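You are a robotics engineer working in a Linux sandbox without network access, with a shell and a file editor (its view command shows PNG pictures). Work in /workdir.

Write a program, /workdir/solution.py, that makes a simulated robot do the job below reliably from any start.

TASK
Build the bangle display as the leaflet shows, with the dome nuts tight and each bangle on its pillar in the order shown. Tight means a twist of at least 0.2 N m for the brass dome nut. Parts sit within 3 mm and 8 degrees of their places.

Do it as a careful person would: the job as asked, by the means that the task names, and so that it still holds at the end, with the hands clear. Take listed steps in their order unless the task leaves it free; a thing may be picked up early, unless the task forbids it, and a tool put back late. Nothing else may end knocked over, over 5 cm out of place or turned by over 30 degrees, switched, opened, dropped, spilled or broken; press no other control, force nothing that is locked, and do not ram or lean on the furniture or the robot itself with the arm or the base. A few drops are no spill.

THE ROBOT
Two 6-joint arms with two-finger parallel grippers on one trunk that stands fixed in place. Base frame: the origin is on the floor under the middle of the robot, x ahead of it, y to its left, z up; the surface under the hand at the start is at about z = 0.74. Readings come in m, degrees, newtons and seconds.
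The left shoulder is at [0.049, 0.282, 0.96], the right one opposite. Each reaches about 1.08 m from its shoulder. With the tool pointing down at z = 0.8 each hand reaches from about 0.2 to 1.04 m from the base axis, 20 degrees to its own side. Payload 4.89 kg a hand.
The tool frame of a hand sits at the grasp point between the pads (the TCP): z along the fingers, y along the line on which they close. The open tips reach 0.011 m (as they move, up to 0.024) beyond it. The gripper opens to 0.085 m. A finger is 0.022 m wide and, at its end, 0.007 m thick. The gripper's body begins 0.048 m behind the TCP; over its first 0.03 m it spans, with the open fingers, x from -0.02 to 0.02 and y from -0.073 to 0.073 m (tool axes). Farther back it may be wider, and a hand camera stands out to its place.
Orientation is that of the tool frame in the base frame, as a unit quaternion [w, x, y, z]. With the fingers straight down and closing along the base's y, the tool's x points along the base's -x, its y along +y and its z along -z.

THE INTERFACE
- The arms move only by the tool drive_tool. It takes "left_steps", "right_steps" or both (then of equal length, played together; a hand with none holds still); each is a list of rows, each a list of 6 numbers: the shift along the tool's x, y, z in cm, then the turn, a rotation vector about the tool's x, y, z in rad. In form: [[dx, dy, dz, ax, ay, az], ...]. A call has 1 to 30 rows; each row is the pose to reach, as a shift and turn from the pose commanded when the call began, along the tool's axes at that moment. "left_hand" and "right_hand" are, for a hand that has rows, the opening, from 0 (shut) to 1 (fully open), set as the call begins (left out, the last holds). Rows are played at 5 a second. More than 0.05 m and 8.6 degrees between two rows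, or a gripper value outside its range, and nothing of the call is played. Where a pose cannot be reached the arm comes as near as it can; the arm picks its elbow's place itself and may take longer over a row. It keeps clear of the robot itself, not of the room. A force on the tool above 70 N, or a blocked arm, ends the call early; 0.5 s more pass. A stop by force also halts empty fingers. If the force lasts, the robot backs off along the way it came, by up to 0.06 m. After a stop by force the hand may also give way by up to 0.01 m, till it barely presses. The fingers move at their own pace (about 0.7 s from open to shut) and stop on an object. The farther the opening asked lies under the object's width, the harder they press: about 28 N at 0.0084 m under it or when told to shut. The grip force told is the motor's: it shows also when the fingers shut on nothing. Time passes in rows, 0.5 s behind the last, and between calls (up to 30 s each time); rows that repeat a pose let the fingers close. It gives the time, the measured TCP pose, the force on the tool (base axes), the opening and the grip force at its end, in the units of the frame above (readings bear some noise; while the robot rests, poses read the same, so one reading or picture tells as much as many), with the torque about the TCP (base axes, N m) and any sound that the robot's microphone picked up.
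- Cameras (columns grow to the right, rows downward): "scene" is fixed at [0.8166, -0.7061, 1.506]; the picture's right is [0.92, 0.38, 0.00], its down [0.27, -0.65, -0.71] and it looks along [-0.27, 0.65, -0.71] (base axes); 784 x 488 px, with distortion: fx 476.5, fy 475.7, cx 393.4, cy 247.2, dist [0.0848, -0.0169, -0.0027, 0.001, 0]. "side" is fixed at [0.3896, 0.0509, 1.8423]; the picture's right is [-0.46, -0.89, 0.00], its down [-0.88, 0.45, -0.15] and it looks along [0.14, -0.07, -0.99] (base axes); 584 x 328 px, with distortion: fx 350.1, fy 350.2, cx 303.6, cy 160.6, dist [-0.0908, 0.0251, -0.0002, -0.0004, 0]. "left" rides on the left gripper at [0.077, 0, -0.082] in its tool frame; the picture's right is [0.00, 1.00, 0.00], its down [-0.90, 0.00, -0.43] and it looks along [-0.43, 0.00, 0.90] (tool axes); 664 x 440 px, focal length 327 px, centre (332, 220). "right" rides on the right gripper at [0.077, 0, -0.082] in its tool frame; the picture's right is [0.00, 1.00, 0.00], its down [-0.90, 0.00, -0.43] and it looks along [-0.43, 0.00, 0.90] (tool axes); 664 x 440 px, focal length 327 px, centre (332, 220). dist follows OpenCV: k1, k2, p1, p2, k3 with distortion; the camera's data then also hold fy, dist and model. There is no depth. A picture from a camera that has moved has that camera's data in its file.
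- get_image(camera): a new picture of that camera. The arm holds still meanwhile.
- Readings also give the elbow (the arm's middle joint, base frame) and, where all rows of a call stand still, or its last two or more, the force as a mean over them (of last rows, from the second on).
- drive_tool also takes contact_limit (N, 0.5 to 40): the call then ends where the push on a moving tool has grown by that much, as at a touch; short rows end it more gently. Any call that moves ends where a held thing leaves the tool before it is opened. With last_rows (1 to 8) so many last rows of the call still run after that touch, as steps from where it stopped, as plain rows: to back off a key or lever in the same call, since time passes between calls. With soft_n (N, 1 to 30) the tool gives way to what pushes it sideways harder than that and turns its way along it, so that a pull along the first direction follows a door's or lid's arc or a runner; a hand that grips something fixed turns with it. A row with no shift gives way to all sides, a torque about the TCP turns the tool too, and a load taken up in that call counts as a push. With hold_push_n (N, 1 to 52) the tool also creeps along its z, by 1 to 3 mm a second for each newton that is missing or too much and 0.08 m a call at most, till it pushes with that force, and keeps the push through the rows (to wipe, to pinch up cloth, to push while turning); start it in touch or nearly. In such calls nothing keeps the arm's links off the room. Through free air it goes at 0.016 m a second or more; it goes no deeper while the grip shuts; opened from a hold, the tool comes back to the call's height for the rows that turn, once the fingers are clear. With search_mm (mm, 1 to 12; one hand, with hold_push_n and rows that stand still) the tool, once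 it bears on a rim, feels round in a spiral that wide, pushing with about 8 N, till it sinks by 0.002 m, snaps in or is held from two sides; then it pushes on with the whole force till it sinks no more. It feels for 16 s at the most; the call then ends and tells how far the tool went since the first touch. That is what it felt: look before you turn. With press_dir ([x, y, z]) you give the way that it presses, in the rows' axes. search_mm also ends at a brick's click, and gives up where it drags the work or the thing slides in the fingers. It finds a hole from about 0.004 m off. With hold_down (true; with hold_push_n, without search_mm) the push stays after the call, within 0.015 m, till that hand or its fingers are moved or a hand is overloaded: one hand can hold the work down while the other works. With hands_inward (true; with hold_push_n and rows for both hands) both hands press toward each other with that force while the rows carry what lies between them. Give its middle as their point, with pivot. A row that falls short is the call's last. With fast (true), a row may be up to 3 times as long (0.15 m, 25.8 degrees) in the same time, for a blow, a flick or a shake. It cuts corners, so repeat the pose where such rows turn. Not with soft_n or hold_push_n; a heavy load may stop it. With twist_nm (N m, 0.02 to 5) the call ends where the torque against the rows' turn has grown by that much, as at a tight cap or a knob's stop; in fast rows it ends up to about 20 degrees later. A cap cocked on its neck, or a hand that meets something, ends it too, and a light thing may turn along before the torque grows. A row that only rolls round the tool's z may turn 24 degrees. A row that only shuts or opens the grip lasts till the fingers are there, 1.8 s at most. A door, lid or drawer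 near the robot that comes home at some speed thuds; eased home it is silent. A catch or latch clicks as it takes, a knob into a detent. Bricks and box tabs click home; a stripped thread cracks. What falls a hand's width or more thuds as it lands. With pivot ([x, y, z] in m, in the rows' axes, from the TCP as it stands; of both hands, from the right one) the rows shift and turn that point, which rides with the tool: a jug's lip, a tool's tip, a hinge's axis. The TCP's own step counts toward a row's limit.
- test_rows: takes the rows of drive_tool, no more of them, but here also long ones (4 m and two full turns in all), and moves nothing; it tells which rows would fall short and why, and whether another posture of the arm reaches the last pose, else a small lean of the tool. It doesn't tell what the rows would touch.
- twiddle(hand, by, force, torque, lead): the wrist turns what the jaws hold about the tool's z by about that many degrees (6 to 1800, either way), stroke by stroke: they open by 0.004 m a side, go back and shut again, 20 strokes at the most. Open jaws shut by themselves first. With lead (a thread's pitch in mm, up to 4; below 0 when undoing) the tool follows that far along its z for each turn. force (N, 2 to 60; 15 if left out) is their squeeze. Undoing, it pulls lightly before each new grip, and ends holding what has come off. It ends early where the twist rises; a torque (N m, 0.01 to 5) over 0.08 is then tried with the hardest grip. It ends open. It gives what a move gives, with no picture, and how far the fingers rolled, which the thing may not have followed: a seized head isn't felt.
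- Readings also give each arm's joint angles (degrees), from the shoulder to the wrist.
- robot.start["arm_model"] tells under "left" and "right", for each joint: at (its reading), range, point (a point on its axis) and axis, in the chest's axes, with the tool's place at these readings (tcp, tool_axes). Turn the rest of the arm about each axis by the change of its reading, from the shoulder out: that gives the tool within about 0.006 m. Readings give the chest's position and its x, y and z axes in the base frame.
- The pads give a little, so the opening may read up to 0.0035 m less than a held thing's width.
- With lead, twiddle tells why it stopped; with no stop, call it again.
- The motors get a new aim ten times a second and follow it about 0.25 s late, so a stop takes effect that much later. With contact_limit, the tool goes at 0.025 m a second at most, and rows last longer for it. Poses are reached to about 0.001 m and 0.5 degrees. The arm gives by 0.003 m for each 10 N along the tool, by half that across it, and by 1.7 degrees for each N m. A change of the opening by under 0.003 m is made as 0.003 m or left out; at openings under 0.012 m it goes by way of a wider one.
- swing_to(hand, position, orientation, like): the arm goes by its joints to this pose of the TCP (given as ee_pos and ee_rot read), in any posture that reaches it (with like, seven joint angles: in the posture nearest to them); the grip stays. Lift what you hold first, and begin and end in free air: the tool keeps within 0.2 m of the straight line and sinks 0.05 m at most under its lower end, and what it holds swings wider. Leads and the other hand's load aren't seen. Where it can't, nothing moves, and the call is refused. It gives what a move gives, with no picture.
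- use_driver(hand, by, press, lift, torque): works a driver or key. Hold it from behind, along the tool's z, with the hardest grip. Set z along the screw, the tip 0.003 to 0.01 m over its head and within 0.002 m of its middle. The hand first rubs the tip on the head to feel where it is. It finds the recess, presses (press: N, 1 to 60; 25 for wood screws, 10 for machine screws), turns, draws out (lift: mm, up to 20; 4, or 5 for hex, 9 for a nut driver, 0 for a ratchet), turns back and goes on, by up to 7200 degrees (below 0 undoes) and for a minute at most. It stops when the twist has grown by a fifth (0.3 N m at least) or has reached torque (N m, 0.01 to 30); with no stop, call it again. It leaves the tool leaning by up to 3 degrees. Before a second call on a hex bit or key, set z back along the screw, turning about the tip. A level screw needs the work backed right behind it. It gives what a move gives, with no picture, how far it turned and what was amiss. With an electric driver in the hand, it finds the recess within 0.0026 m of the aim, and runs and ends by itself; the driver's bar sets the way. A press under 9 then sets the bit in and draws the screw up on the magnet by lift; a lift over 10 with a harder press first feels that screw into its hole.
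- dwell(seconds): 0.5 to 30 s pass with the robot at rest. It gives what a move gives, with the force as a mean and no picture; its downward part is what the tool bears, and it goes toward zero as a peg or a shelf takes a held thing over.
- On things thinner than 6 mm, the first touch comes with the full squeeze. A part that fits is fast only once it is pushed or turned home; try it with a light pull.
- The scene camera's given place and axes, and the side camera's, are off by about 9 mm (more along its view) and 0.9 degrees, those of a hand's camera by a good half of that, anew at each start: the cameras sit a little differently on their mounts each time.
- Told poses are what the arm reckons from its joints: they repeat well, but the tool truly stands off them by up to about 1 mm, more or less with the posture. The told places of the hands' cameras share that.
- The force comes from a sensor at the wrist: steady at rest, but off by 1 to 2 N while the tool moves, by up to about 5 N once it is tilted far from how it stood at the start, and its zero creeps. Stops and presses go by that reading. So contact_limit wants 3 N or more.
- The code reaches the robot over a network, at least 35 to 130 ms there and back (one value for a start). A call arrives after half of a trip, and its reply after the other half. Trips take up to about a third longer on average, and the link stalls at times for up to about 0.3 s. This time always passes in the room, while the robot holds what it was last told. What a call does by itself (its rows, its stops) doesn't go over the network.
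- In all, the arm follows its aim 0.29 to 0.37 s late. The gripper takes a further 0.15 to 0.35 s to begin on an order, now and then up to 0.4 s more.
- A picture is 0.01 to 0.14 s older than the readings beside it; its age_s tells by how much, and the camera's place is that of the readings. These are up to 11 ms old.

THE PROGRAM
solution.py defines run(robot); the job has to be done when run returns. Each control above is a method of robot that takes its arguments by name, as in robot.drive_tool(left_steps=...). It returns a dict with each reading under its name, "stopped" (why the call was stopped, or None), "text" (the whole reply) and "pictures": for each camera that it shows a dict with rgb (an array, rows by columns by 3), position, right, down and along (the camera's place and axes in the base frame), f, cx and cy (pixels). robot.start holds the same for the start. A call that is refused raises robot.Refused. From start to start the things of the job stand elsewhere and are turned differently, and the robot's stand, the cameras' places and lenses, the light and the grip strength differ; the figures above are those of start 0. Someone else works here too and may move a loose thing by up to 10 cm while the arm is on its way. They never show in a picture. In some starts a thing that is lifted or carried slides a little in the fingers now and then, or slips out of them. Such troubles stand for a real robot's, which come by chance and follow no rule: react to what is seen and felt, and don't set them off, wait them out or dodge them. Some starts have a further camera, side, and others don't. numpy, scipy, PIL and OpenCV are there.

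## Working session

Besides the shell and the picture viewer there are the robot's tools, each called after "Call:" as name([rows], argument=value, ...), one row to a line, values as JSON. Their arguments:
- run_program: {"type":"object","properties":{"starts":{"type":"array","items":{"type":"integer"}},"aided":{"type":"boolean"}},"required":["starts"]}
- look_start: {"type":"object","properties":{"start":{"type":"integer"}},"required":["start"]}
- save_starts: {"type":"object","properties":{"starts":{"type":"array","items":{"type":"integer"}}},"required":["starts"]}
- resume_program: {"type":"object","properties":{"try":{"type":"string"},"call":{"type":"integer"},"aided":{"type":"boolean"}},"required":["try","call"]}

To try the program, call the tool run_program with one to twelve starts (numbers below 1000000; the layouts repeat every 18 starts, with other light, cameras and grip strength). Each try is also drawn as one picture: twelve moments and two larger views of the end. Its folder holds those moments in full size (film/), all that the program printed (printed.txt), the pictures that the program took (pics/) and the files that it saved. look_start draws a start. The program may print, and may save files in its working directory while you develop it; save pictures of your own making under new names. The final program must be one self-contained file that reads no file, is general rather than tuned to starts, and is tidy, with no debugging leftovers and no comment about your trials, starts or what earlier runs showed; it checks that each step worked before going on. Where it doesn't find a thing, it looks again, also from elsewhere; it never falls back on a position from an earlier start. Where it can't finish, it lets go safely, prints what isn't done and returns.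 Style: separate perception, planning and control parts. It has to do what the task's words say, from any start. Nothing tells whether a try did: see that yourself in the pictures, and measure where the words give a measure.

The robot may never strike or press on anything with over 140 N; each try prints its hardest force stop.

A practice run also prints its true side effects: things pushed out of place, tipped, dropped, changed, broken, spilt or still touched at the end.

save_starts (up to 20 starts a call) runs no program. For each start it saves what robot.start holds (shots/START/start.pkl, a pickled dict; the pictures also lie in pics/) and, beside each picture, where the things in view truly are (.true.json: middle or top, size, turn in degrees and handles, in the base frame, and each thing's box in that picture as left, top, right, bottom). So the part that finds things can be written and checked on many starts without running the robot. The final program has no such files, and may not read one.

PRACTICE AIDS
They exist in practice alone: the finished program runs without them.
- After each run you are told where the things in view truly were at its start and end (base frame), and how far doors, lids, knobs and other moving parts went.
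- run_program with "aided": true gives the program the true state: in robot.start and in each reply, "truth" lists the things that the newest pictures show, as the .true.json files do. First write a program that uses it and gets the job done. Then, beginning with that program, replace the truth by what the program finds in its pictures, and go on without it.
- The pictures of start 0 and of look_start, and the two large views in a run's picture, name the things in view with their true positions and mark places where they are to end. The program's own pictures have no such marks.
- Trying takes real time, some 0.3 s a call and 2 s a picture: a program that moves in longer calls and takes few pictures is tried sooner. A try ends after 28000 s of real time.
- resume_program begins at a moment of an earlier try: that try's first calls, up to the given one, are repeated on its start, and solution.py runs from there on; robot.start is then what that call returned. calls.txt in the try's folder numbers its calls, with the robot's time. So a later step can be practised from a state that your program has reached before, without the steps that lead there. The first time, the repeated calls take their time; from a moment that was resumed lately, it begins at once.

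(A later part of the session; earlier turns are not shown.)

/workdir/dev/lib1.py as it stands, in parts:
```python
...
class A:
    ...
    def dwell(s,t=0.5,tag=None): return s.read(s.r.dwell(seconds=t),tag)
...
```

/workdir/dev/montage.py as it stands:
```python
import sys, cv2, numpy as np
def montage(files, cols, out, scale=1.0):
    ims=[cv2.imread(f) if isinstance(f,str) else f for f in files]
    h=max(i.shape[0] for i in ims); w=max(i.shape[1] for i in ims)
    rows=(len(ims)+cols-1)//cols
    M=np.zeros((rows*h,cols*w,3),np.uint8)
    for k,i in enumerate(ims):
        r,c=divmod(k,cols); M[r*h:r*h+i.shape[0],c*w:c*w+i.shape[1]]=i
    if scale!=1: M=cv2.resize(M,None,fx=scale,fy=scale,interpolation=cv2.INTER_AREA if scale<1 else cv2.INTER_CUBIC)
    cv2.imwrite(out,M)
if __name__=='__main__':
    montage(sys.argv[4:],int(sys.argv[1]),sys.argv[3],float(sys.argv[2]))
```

View /workdir/v/b.png

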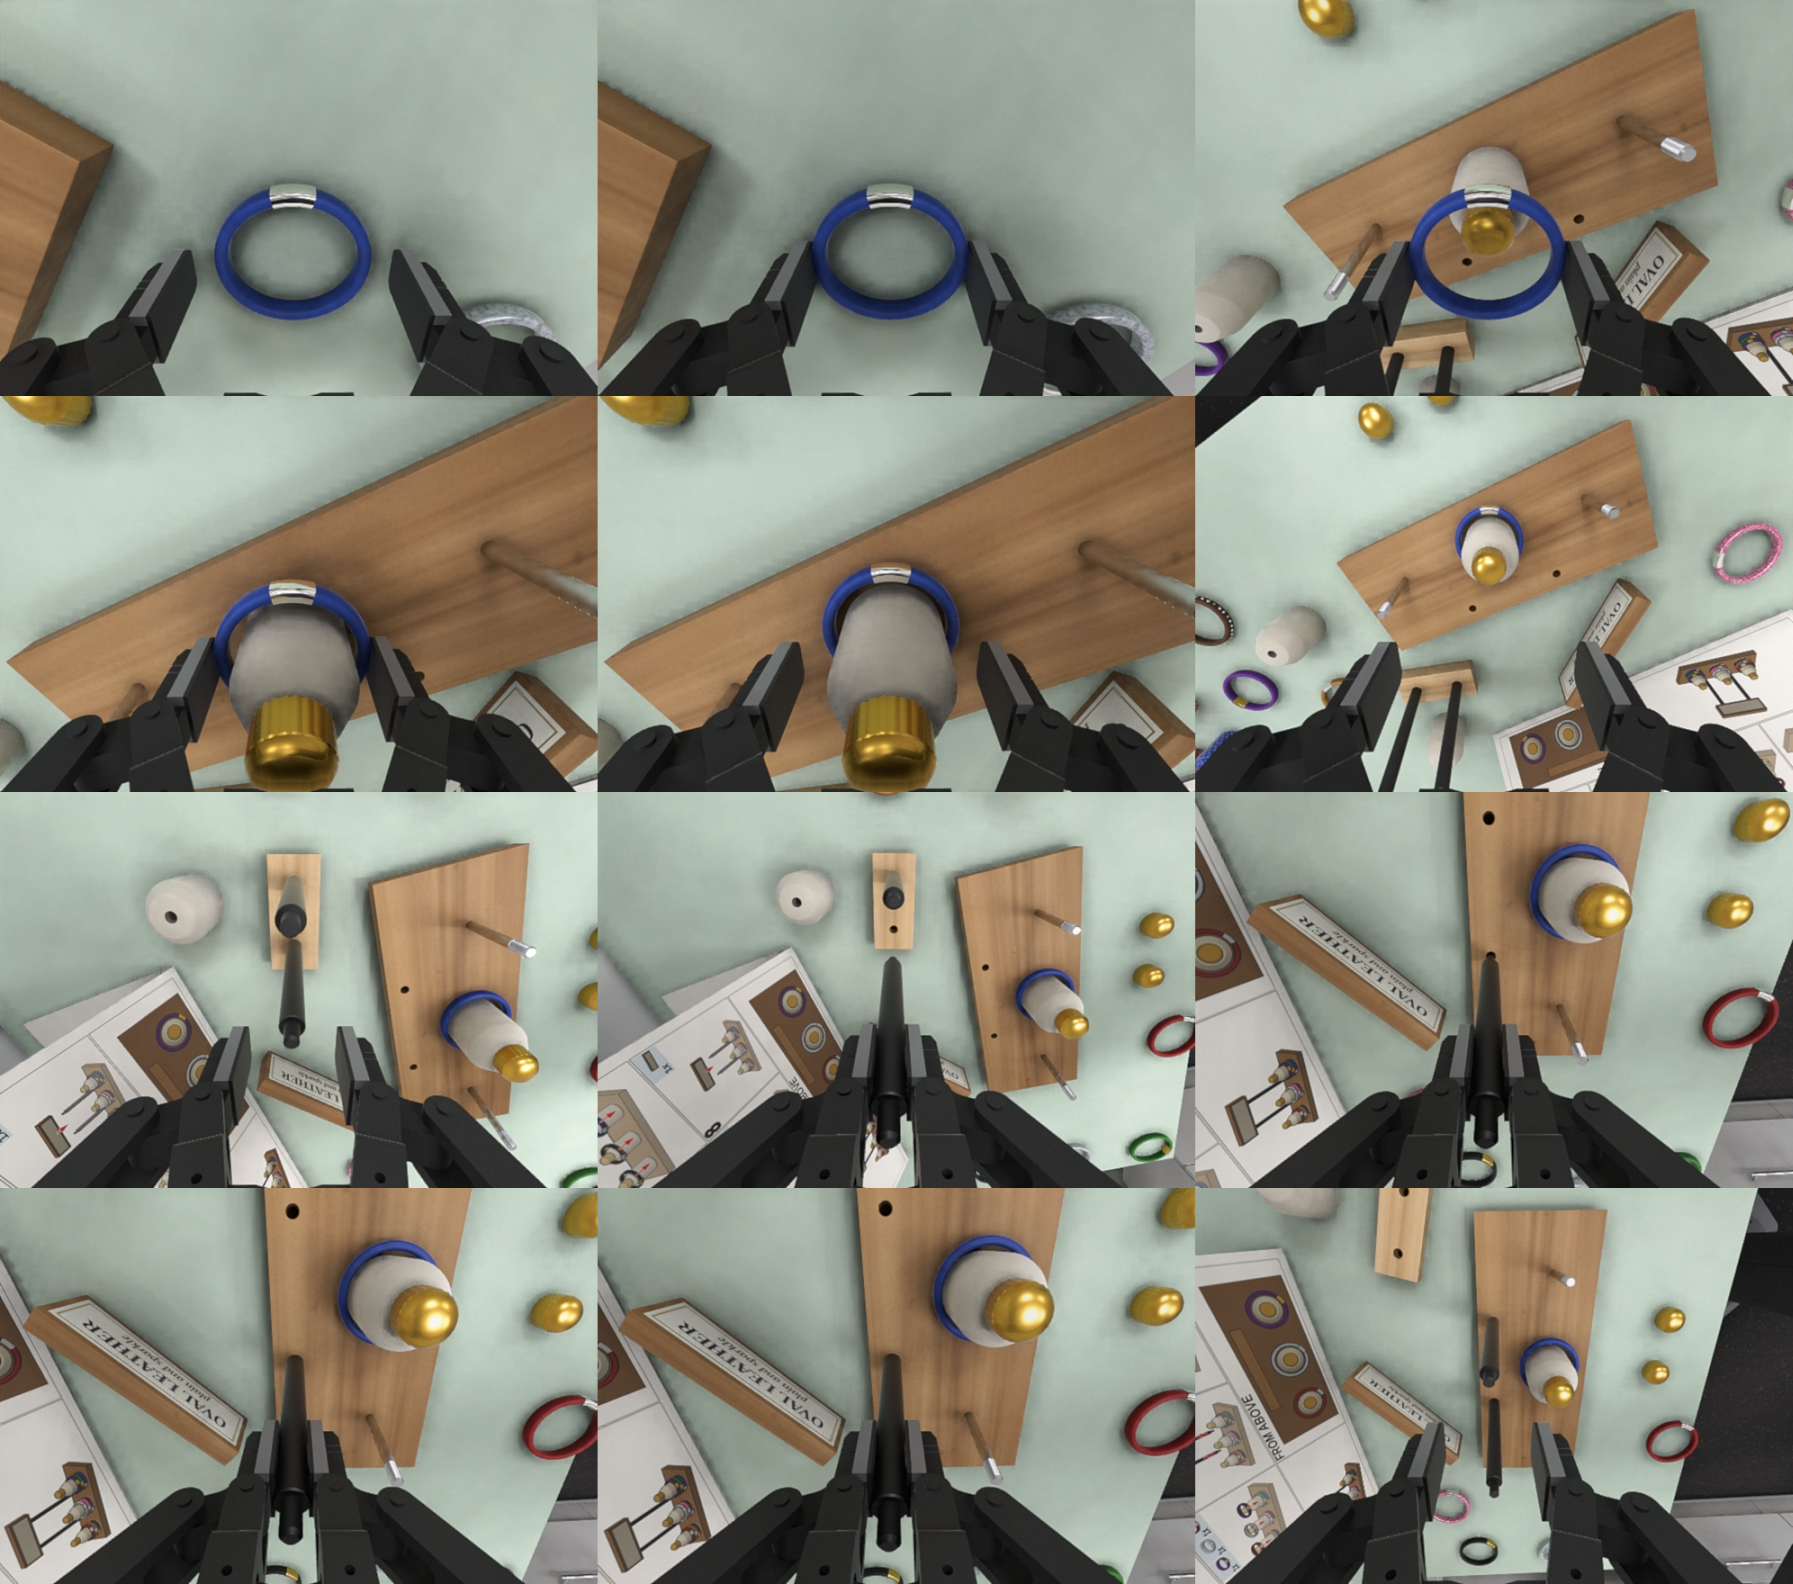

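View /workdir/v/a.png

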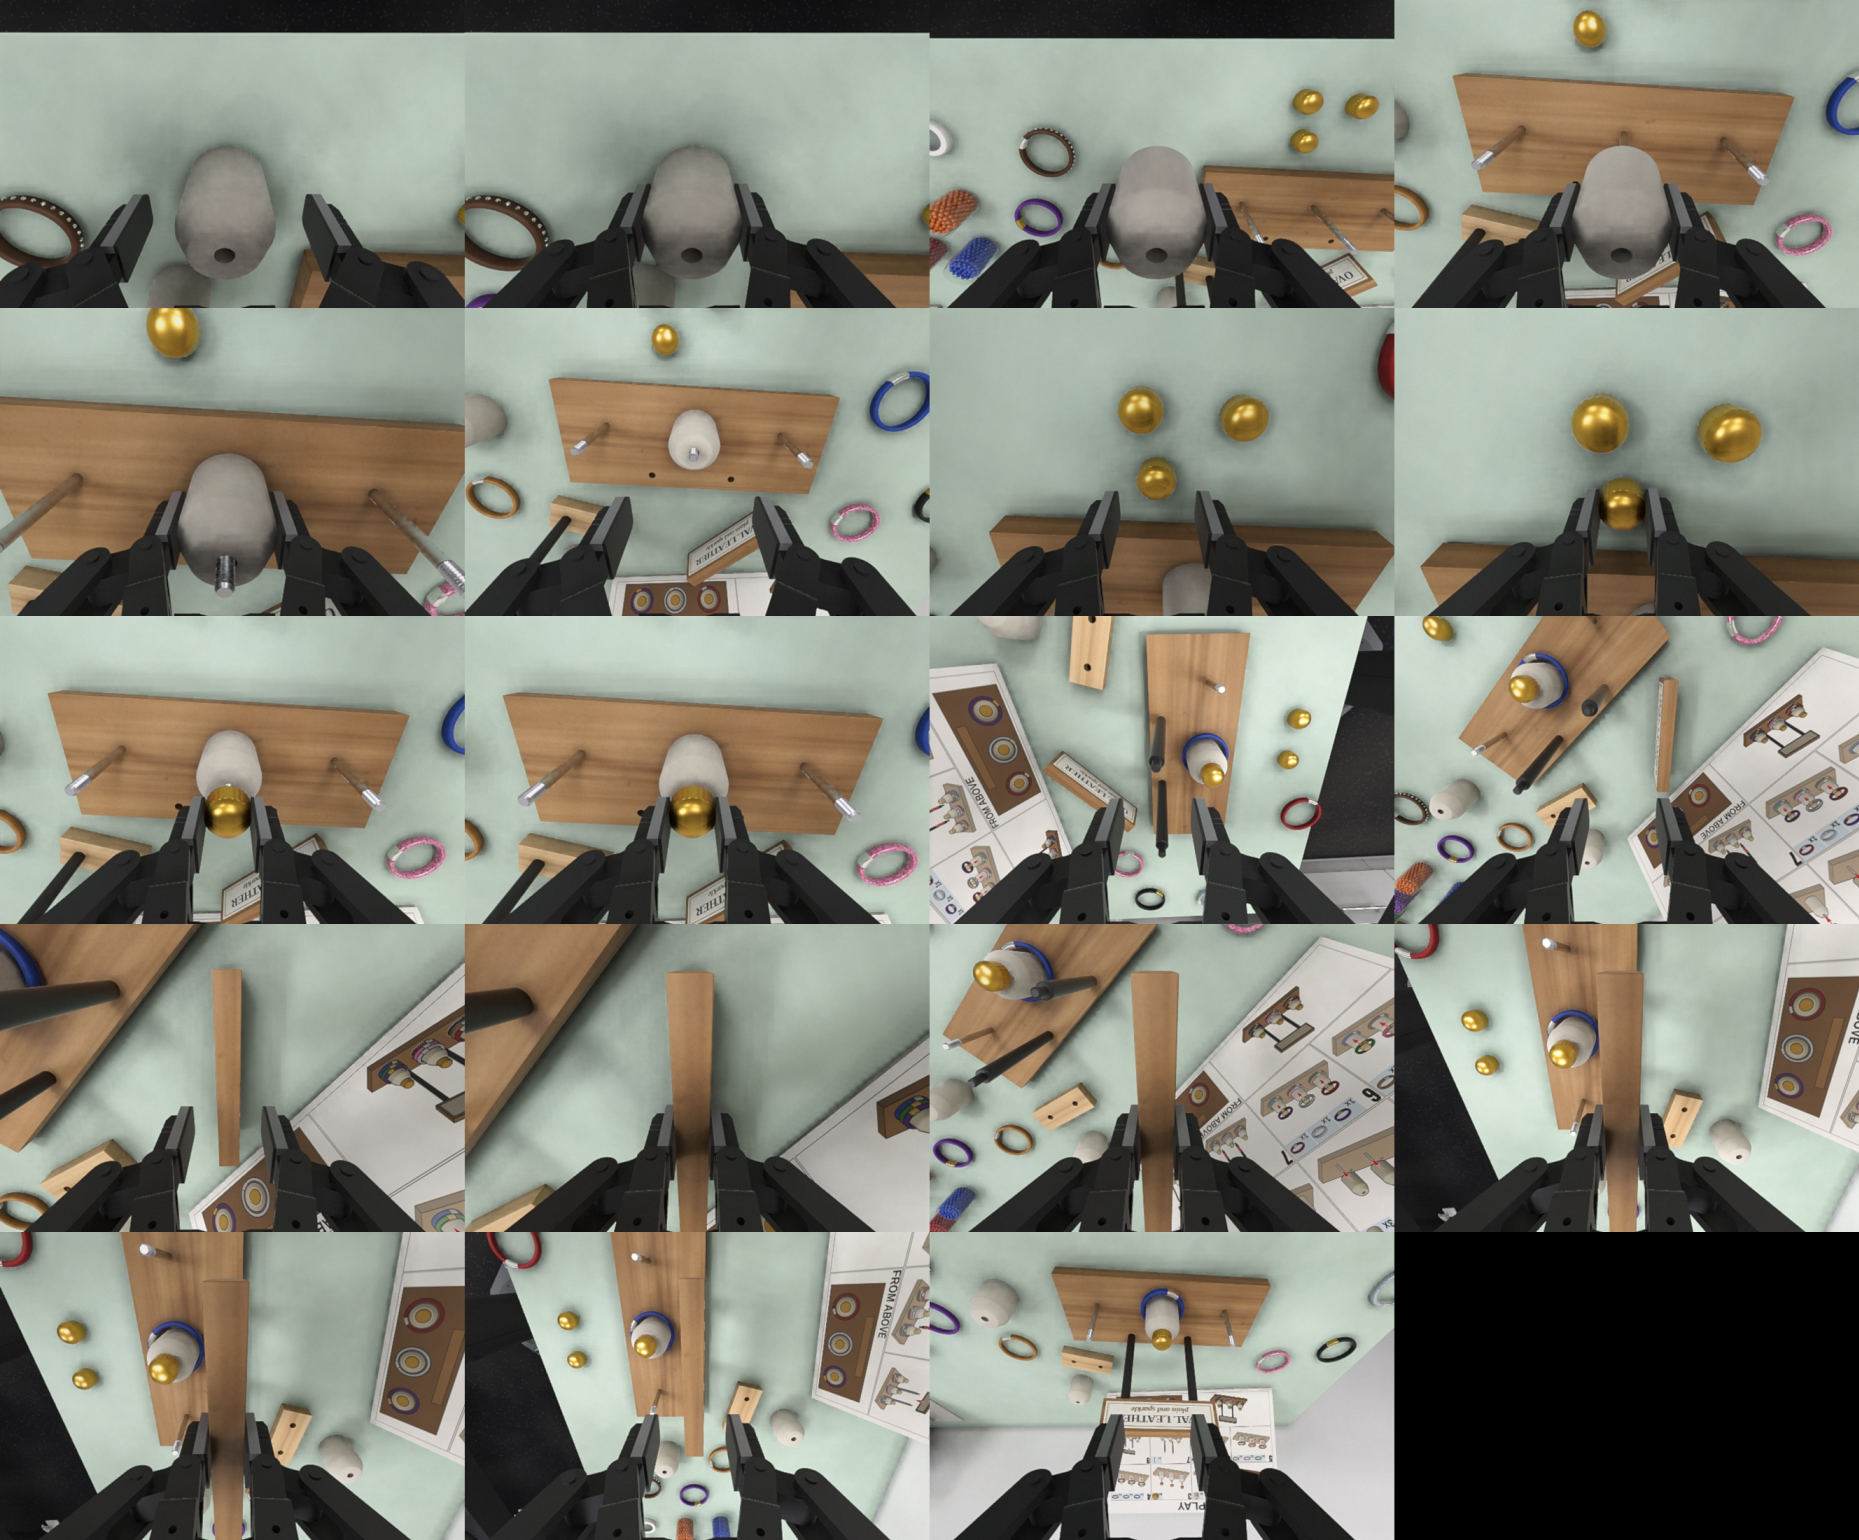

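```bash
cd /workdir; python3 dev/montage.py 2 1.0 v/a.png runs/003_start0/pics/0{14,16,19,21}_left.png; cat runs/010_start0/printed.txt | cut -c1-220 | head -12; cat runs/008_start0/solution.py runs/009_start0/solution.py; head -c 1500 runs/010_start0/calls.txt; cat runs/010_start0/pics/063_left.json
```

```text
down t 267.8 p [578.  261.1 760.1] yaw 31.0 tilt -0.2 F [-0.2, -0.1, 0.2] T [0.01, -0.03, 0.01] w 0.0852 0.0 None {}
grip t 269.8 p [578.  261.1 760.4] yaw 31.0 tilt -0.2 F [-0.1, -0.2, 0.3] T [0.03, -0.01, 0.0] w 0.0679 21.9 None {}
lift t 271.6 p [578.  261.4 910.3] yaw 31.1 tilt -0.2 F [0.1, -0.1, -0.9] T [0.01, -0.01, 0.0] w 0.0679 21.7 None {}
over t 276.2 p [604.1  19.7 874.5] yaw -28.2 tilt -0.1 F [-0.3, -0.2, 0.1] T [0.02, -0.05, 0.0] w 0.0679 21.4 None {}
down t 280.7 p [604.1  19.5 803.1] yaw -28.2 tilt -0.1 F [-0.5, -0.3, -0.1] T [0.03, -0.07, 0.01] w 0.0679 21.9 None {}
open t 282.1 p [604.1  19.5 803.2] yaw -28.2 tilt -0.1 F [-0.4, -0.1, 0.1] T [0.0, -0.06, 0.02] w 0.078 0.0 None {}
down t 292.1 p [ 751.7 -109.7  880.3] yaw 71.9 tilt -0.1 F [0.1, -0.4, -0.2] T [0.05, 0.0, 0.02] w 0.0401 0.1 None {}
grip t 293.4 p [ 751.7 -109.7  880.2] yaw 72.4 tilt -0.1 F [-0.1, -0.5, 0.1] T [0.05, -0.02, 0.01] w 0.0139 28.0 None {}
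pull t 294.5 p [ 751.6 -109.4  884. ] yaw 72.4 tilt -0.1 F [0.0, -0.3, -0.5] T [0.03, 0.0, 0.0] w 0.0139 28.6 None {}
pull t 296.2 p [ 751.6 -109.6  904.1] yaw 72.4 tilt -0.1 F [-0.1, -0.5, -0.9] T [0.05, 0.0, 0.0] w 0.0139 27.6 None {}
lift t 297.5 p [ 752.  -109.8  993.5] yaw 72.4 tilt -0.1 F [-0.1, -0.3, -0.7] T [0.04, -0.01, 0.0] w 0.0139 27.9 None {}
over t 301.4 p [670.   66.1 904.9] yaw 85.9 tilt 0.0 F [0.1, -0.6, -0.2] T [0.06, 0.0, 0.01] w 0.0139 27.9 None {}
import sys; sys.path.insert(0,'/workdir/dev')
from lib1 import *
def run(robot):
    L=A(robot,'left'); R=A(robot,'right')
    c=L.p.copy(); c[:2]=B(0,-0.016)
    def roll(y1,dz,step,**kw):
        n=int(np.ceil(abs(y1-L.yaw)/step)); y0=L.yaw; z0=c[2]
        r=L.play([(np.r_[c[:2],z0+dz*(i+1)/n],ori(y0+(y1-y0)*(i+1)/n)) for i in range(n)],**kw)
        c[2]=z0+dz*(L.yaw-y0)/(y1-y0); return r
    for k in range(9):
        L.stay(hand=0.036,tag='open')
        roll(135,0,23,tag='back')
        L.stay(hand=0.02,tag='grip')
        r=roll(-185,-320/360*0.00125,23,twist_nm=0.12,tag='turn')
        if r['stopped']: break
    L.dwell(tag='d'); L.pic()
    L.stay(hand=0.036,tag='open'); roll(60,0,23,tag='back'); L.stay(hand=0.0,tag='grip')
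    for k in range(8):
        y=L.yaw; L.play([(c,ori(y-2.5)),(c,ori(y-5)),(c,ori(y-5)),(c,ori(y-5))],tag='tight')
        if abs(L.last['left_ft_torque'][2])>0.4: break
    L.stay(hand=0.036,tag='open');L.pic()
    L.dz(0.1,step=0.03)
    T=ori(0,-35); L.go(np.array([c[0]-0.14,c[1],0.91])-T@[0.077,0,-0.082],0,-35); L.pic()
import sys; sys.path.insert(0,'/workdir/dev')
from lib1 import *
def run(robot):
    L=A(robot,'left'); R=A(robot,'right')
    c=L.p.copy(); c[:2]=B(0,-0.016)
    def roll(y1,dz,step,**kw):
        n=int(np.ceil(abs(y1-L.yaw)/step)); y0=L.yaw; z0=c[2]
        r=L.play([(np.r_[c[:2],z0+dz*(i+1)/n],ori(y0+(y1-y0)*(i+1)/n)) for i in range(n)],**kw)
        c[2]=z0+dz*(L.yaw-y0)/(y1-y0); return r
    L.stay(hand=0.0)
    roll(-40,-0.0006,23,tag='turn')
    def st(d):
        y=L.yaw; r=L.play([(c,ori(y+d))]); print('%.1f Tz %.2f w %.4f F %s'%(L.yaw,r['left_ft_torque'][2],r['left_opening'],r['left_ft_force'])); return r['left_ft_torque'][2]
    for k in range(40):
        if st(-4)>0.3: break
    for k in range(20): st(3)
1 4.1 s drive_tool
2 8.2 s drive_tool
3 9.3 s dwell
4 10.4 s dwell
5 12.0 s dwell
6 13.7 s drive_tool
7 14.8 s dwell
8 14.9 s get_image
9 17.0 s drive_tool
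10 18.1 s dwell
11 18.2 s get_image
12 19.8 s drive_tool
13 20.9 s dwell
14 21.0 s get_image
15 22.7 s drive_tool
16 22.8 s get_image
17 25.5 s drive_tool
18 26.6 s drive_tool
19 26.7 s get_image
20 31.9 s drive_tool
21 32.0 s get_image
22 33.3 s drive_tool
23 34.8 s drive_tool
24 34.9 s get_image
25 36.7 s drive_tool
26 38.6 s drive_tool
27 38.7 s get_image
28 40.2 s drive_tool
29 41.5 s drive_tool
30 42.6 s dwell
31 42.7 s get_image
32 44.4 s drive_tool
33 44.5 s get_image
34 46.2 s drive_tool
35 47.3 s drive_tool
36 47.4 s get_image
37 49.6 s drive_tool
38 49.7 s get_image
39 50.8 s dwell
40 115.4 s twiddle
41 115.5 s get_image
42 178.4 s twiddle
43 178.5 s get_image
44 258.8 s twiddle
45 260.3 s drive_tool
46 264.2 s drive_tool
47 266.3 s drive_tool
48 267.8 s drive_tool
49 267.9 s get_image
50 269.8 s drive_tool
51 269.9 s get_image
52 271.6 s drive_tool
53 274.9 s drive_tool
54 276.2 s drive_tool
55 276.4 s get_image
56 280.7 s drive_tool
57 280.8 s get_image
58 282.1 s drive_tool
59 282.2 s get_image
60 284.1 s drive_tool
61 284.2 s get_image
62 288.9 s drive_tool
63 290.2 s drive_tool
64 290.4 s get_image
65 292.1 s drive_tool
66 293.4 s drive_tool
67 294.5 s drive_tool
68 296.2 s drive_tool
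69 297.5 s drive_tool
70 297.6 s get_image
71 299.9 s drive_tool
72 301.4 s drive_tool
73 301.5 s get_image
74 305.0 s drive_{"position": [0.5119, 0.222, 0.8418], "right": [-0.515, 0.8572, -0.0028], "down": [0.7718, 0.4651, 0.4337], "along": [0.373, 0.2212, -0.9011], "f": 326.6, "cx": 332.0, "cy": 220.0, "age_s": 0.03}
```

View /workdir/v/a.png

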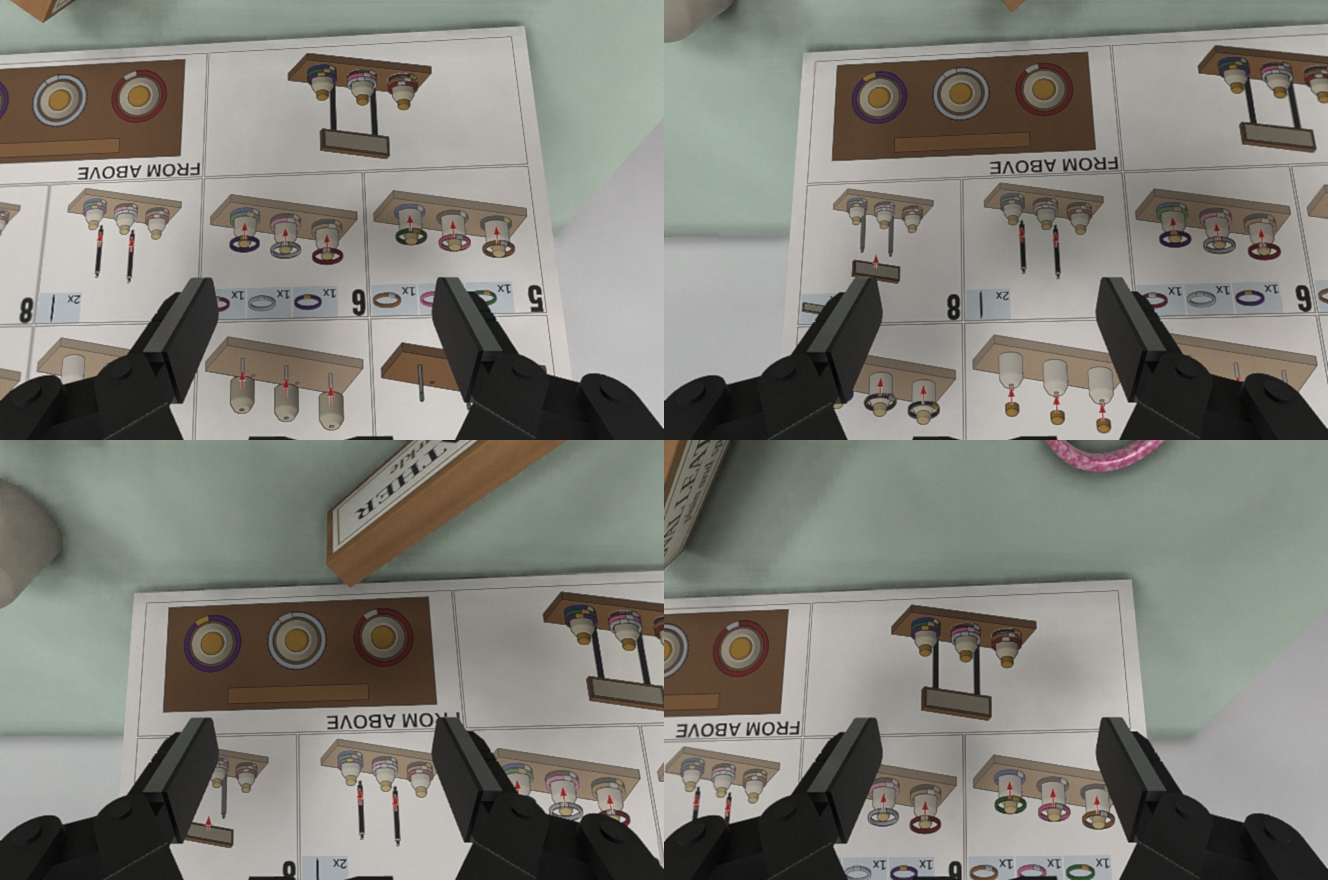

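```bash
cd /workdir; cat > /tmp/r.py <<'E'
import cv2,numpy as np
im=cv2.imread('runs/003_start0/pics/019_left.png')
src=np.float32([[169,167.5],[429,157],[436.5,264],[163.5,272.5]])
dst=np.float32([[310,125],[0,125],[0,0],[310,0]])*4+20
A=cv2.warpPerspective(im,cv2.getPerspectiveTransform(src,dst),(1280,540),flags=cv2.INTER_CUBIC)
for cx in (55,155,255):
    c=np.array([cx,62.5+16])*4+20
    for a in (0,20,25):
        d=np.array([np.sin(np.radians(a)),np.cos(np.radians(a))])
        cv2.line(A,tuple((c+d*140).astype(int)),tuple((c+d*175).astype(int)),(0,255,0),1)
    cv2.circle(A,tuple(c.astype(int)),136,(0,255,0),1)
A=cv2.convertScaleAbs(A,alpha=1.5)
b=cv2.imread('runs/003_start0/pics/021_left.png')[165:235,225:375][::-1,::-1]
b=cv2.convertScaleAbs(cv2.resize(b,(1280,600),interpolation=cv2.INTER_CUBIC),alpha=1.5)
cv2.imwrite('v/a.png',np.vstack([A,b]))
E
python3 /tmp/r.py
```

```text
(no output)
```

View /workdir/v/a.png

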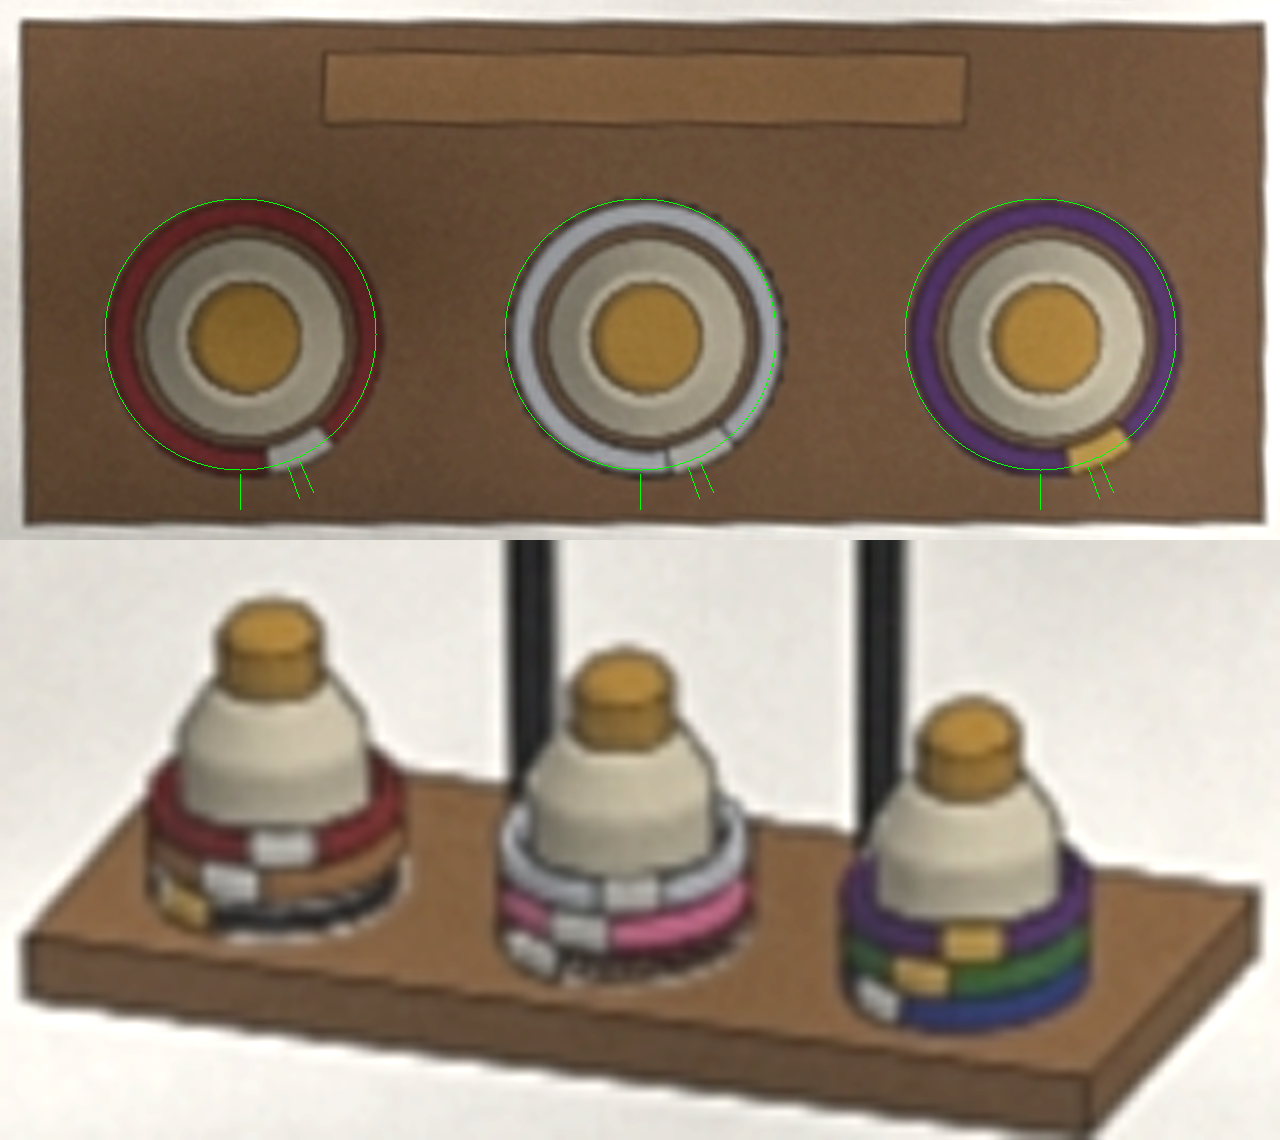

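```bash
mkdir -p /workdir/src; cd /workdir/src; cat > a_head.py <<'E'
"""Builds the bangle display of the leaflet: pillars, dome nuts, bangles, posts and header sign.

The program has four parts: the known shapes, perception (hand cameras), planning (reach,
clearance, grasps, paths) and control (the arms and the steps of the job).
Lengths are in metres, angles in degrees, and a frame is a 4 x 4 matrix.
"""
from dataclasses import dataclass, field

import cv2
import numpy as np
from scipy.optimize import least_squares, linear_sum_assignment
from scipy.spatial.transform import Rotation

# =====================================================================================
# Geometry
# =====================================================================================

FINGERS_DOWN = np.diag([-1.0, 1.0, -1.0, 1.0])


def shift(x=0.0, y=0.0, z=0.0):
    frame = np.eye(4)
    frame[:3, 3] = x, y, z
    return frame


def turn(x=0.0, y=0.0, z=0.0):
    """The frame turned by a rotation vector."""
    frame = np.eye(4)
    frame[:3, :3] = cv2.Rodrigues(np.radians([x, y, z]))[0]
    return frame


def standing(x, y, z, yaw=0.0):
    return shift(x, y, z) @ turn(z=yaw)


def inverse(frame):
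    return np.linalg.inv(frame)


def moved(frame, points):
    return np.asarray(points) @ frame[:3, :3].T + frame[:3, 3]


def yaw_of(frame):
    return np.degrees(np.arctan2(frame[1, 0], frame[0, 0]))


def wrapped(angle, period=360.0):
    return (angle + period / 2) % period - period / 2


def heading(angle):
    return np.array([np.cos(np.radians(angle)), np.sin(np.radians(angle))])


def apart(a, b):
    """The level distance between the origins of two frames."""
    return np.linalg.norm(a[:2, 3] - b[:2, 3])


def tool_frame(pose):
    """A pose is [x, y, z, yaw, lean x, lean y]. The yaw is not wrapped, so it tells how far the
    wrist is wound; the lean is the way and the angle by which the fingers leave the vertical."""
    return shift(*pose[:3]) @ turn(pose[5], -pose[4]) @ turn(z=pose[3]) @ FINGERS_DOWN


def tool_pose(frame, near_yaw):
    along = frame[:3, 2]
    level = max(np.hypot(along[0], along[1]), 1e-9)
    lean = along[:2] / level * np.degrees(np.arctan2(level, -along[2]))
    yaw = yaw_of(turn(-lean[1], lean[0]) @ frame @ FINGERS_DOWN)
    return np.r_[frame[:3, 3], near_yaw + wrapped(yaw - near_yaw), lean]


def raised(pose, height):
    return pose + [0, 0, height, 0, 0, 0]


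def box(length, width, bottom, top):
    return np.array([[x * length / 2, y * width / 2, z]
                     for x in (-1, 1) for y in (-1, 1) for z in (bottom, top)])


def lathe(profile, x=0.0, y=0.0, count=48):
    """Points [around, along the profile, xyz] of a profile of (radius, height) turned about z."""
    radius, height = np.array(profile, float).T
    angle = np.linspace(0, 2 * np.pi, count, endpoint=False)[:, None]
    return np.stack([x + radius * np.cos(angle), y + radius * np.sin(angle), height + 0 * angle], -1)


E
cat > /workdir/dev/collect.py <<'E'
import sys; sys.path.insert(0,'/workdir/src')
from a_head import *
import pickle,time
SIGN={'left':1,'right':-1}
def arm_reach(side,pose):
    T=tool_frame(pose); al=T[:3,2]; s=SIGN[side]
    w=T[:3,3]-0.242*al-[0.06,0.42*s,0.96]; r=np.hypot(w[0],w[1])
    h=np.degrees(np.arctan2(w[1],w[0])+s*np.arcsin(0.134/r)); u=heading(h)
    link=np.array([-al[2],al[:2]@u]); link/=np.linalg.norm(link)
    d=np.linalg.norm([np.sqrt(r*r-0.134**2),w[2]]-0.1*link)
    return 0.817-d,h
def leaned(side,pose):
    pose=np.array(pose,float); out=pose[:2]-[0.06,0.42*SIGN[side]]; out/=np.linalg.norm(out)
    for i in range(50):
        if arm_reach(side,pose)[0]>0.02: break
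        pose[4:]+=out
    return pose
class Arm:
    def __init__(s,robot,side): s.r=robot; s.side=side; s.read(robot.start)
    def read(s,r):
        k=s.side; q=r[k+'_ee_rot']; T=shift(*r[k+'_ee_pos']); T[:3,:3]=Rotation.from_quat([*q[1:],q[0]]).as_matrix()
        j=r[k+'_joint angles']; s.T=T; s.pose=tool_pose(T,(j[6]-j[0])*SIGN[k]); s.last=r; s.w=r[k+'_opening']; return r
    def play(s,P,hand=None,**kw):
        T=s.T
        for i in range(0,len(P),30):
            F=[inverse(T)@tool_frame(p) for p in P[i:i+30]]
            a={s.side+'_steps':[list(np.r_[f[:3,3]*100,Rotation.from_matrix(f[:3,:3]).as_rotvec()]) for f in F]}
            if hand is not None: a[s.side+'_hand']=hand/0.085
            r=s.read(s.r.drive_tool(**a,**kw))
            if r['stopped']: print('STOP',r['stopped']); break
            T=tool_frame(P[i:i+30][-1])
        return r
    def go(s,*goals,**kw):
        P=[];a=s.pose
        for b in goals:
            d=b-a; n=int(np.ceil(max(np.linalg.norm(d[:3])/0.045,(abs(d[3])+np.hypot(*d[4:]))/8,1e-3)))+2
            v=np.minimum(1,np.minimum(np.arange(1,n+1),np.arange(n,0,-1))/3); P+=[a+d*u for u in np.cumsum(v)/v.sum()]; a=b
        r=s.play(P+[P[-1]],**kw); print(s.side,'t',r['time'],np.round(b,3),'err',np.round((s.pose-b)*[1000,1000,1000,1,1,1],1),[k for k in r if 'reach' in k]); return r
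    def look(s,xy,yaw,h):
        p=np.r_[np.array(xy)+(0.077-0.27*h)*heading(yaw),0.74+h-0.082,yaw,0,0]
        s.go(leaned(s.side,p)); s.pic()
    def pic(s):
        r=s.r.get_image(camera=s.side); c=r['pictures'][s.side]; c['rgb']=cv2.imencode('.png',c['rgb'])[1]
        LOG.append(dict(side=s.side,pic=c,w=s.w,truth=r.get('truth'),pose=s.pose))
LOG=[]
def run(robot):
    np.set_printoptions(suppress=True,linewidth=150); t0=time.time()
    A={k:Arm(robot,k) for k in SIGN}
    b=[t for t in robot.start['truth'] if 'base' in t['name']][0]; B=np.array(b['centre'][:2]); F=standing(*B,0.74,b['yaw'])
    park=lambda a:a.go(np.array([0.42,0.58*SIGN[a.side],1.08,0,0,0]))
    for a in A.values(): a.pic()
    park(A['right'])
    for k,a in A.items():
        s=SIGN[k]
        a.look([0.60,0.12*s],0,0.42)
        a.look(B+[-0.07,0.20 if s>0 else -0.28],0,0.42)
        a.look(B+[0.17,0.22 if s>0 else -0.28],0,0.42)
        a.look(B+[0.17,0.04*s],0,0.42)
        a.look(B,90*s,0.34); a.look(B,0,0.34); a.look(B,-90*s,0.34); a.look(B,-160*s,0.32)
        c=moved(F,[-0.135*s,0.025,0])
        a.go(np.r_[c[:2],0.98,0,0,0],hand=0); a.pic()
        a.go(np.r_[c[:2],0.80,0,0,0]); a.pic()
        p=a.pose; r=a.play([raised(p,-0.002*i) for i in range(1,14)],contact_limit=4); print('touch',a.pose*1000,r[k+'_ft_force'],r['stopped'])
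        r=a.read(robot.dwell(seconds=0.5)); print('dwell',a.pose*1000,r[k+'_ft_force']); LOG.append(dict(side=k,touch=a.pose,F=r[k+'_ft_force']))
        a.go(np.r_[c[:2],1.0,0,0,0]); a.play([a.pose],hand=0.085); park(a)
    pickle.dump(LOG,open('log.pkl','wb')); print('real',time.time()-t0)
E
cd /workdir; echo "import sys; sys.path.insert(0,'/workdir/dev')
from collect import run" > solution.py
```

```text
(no output)
```

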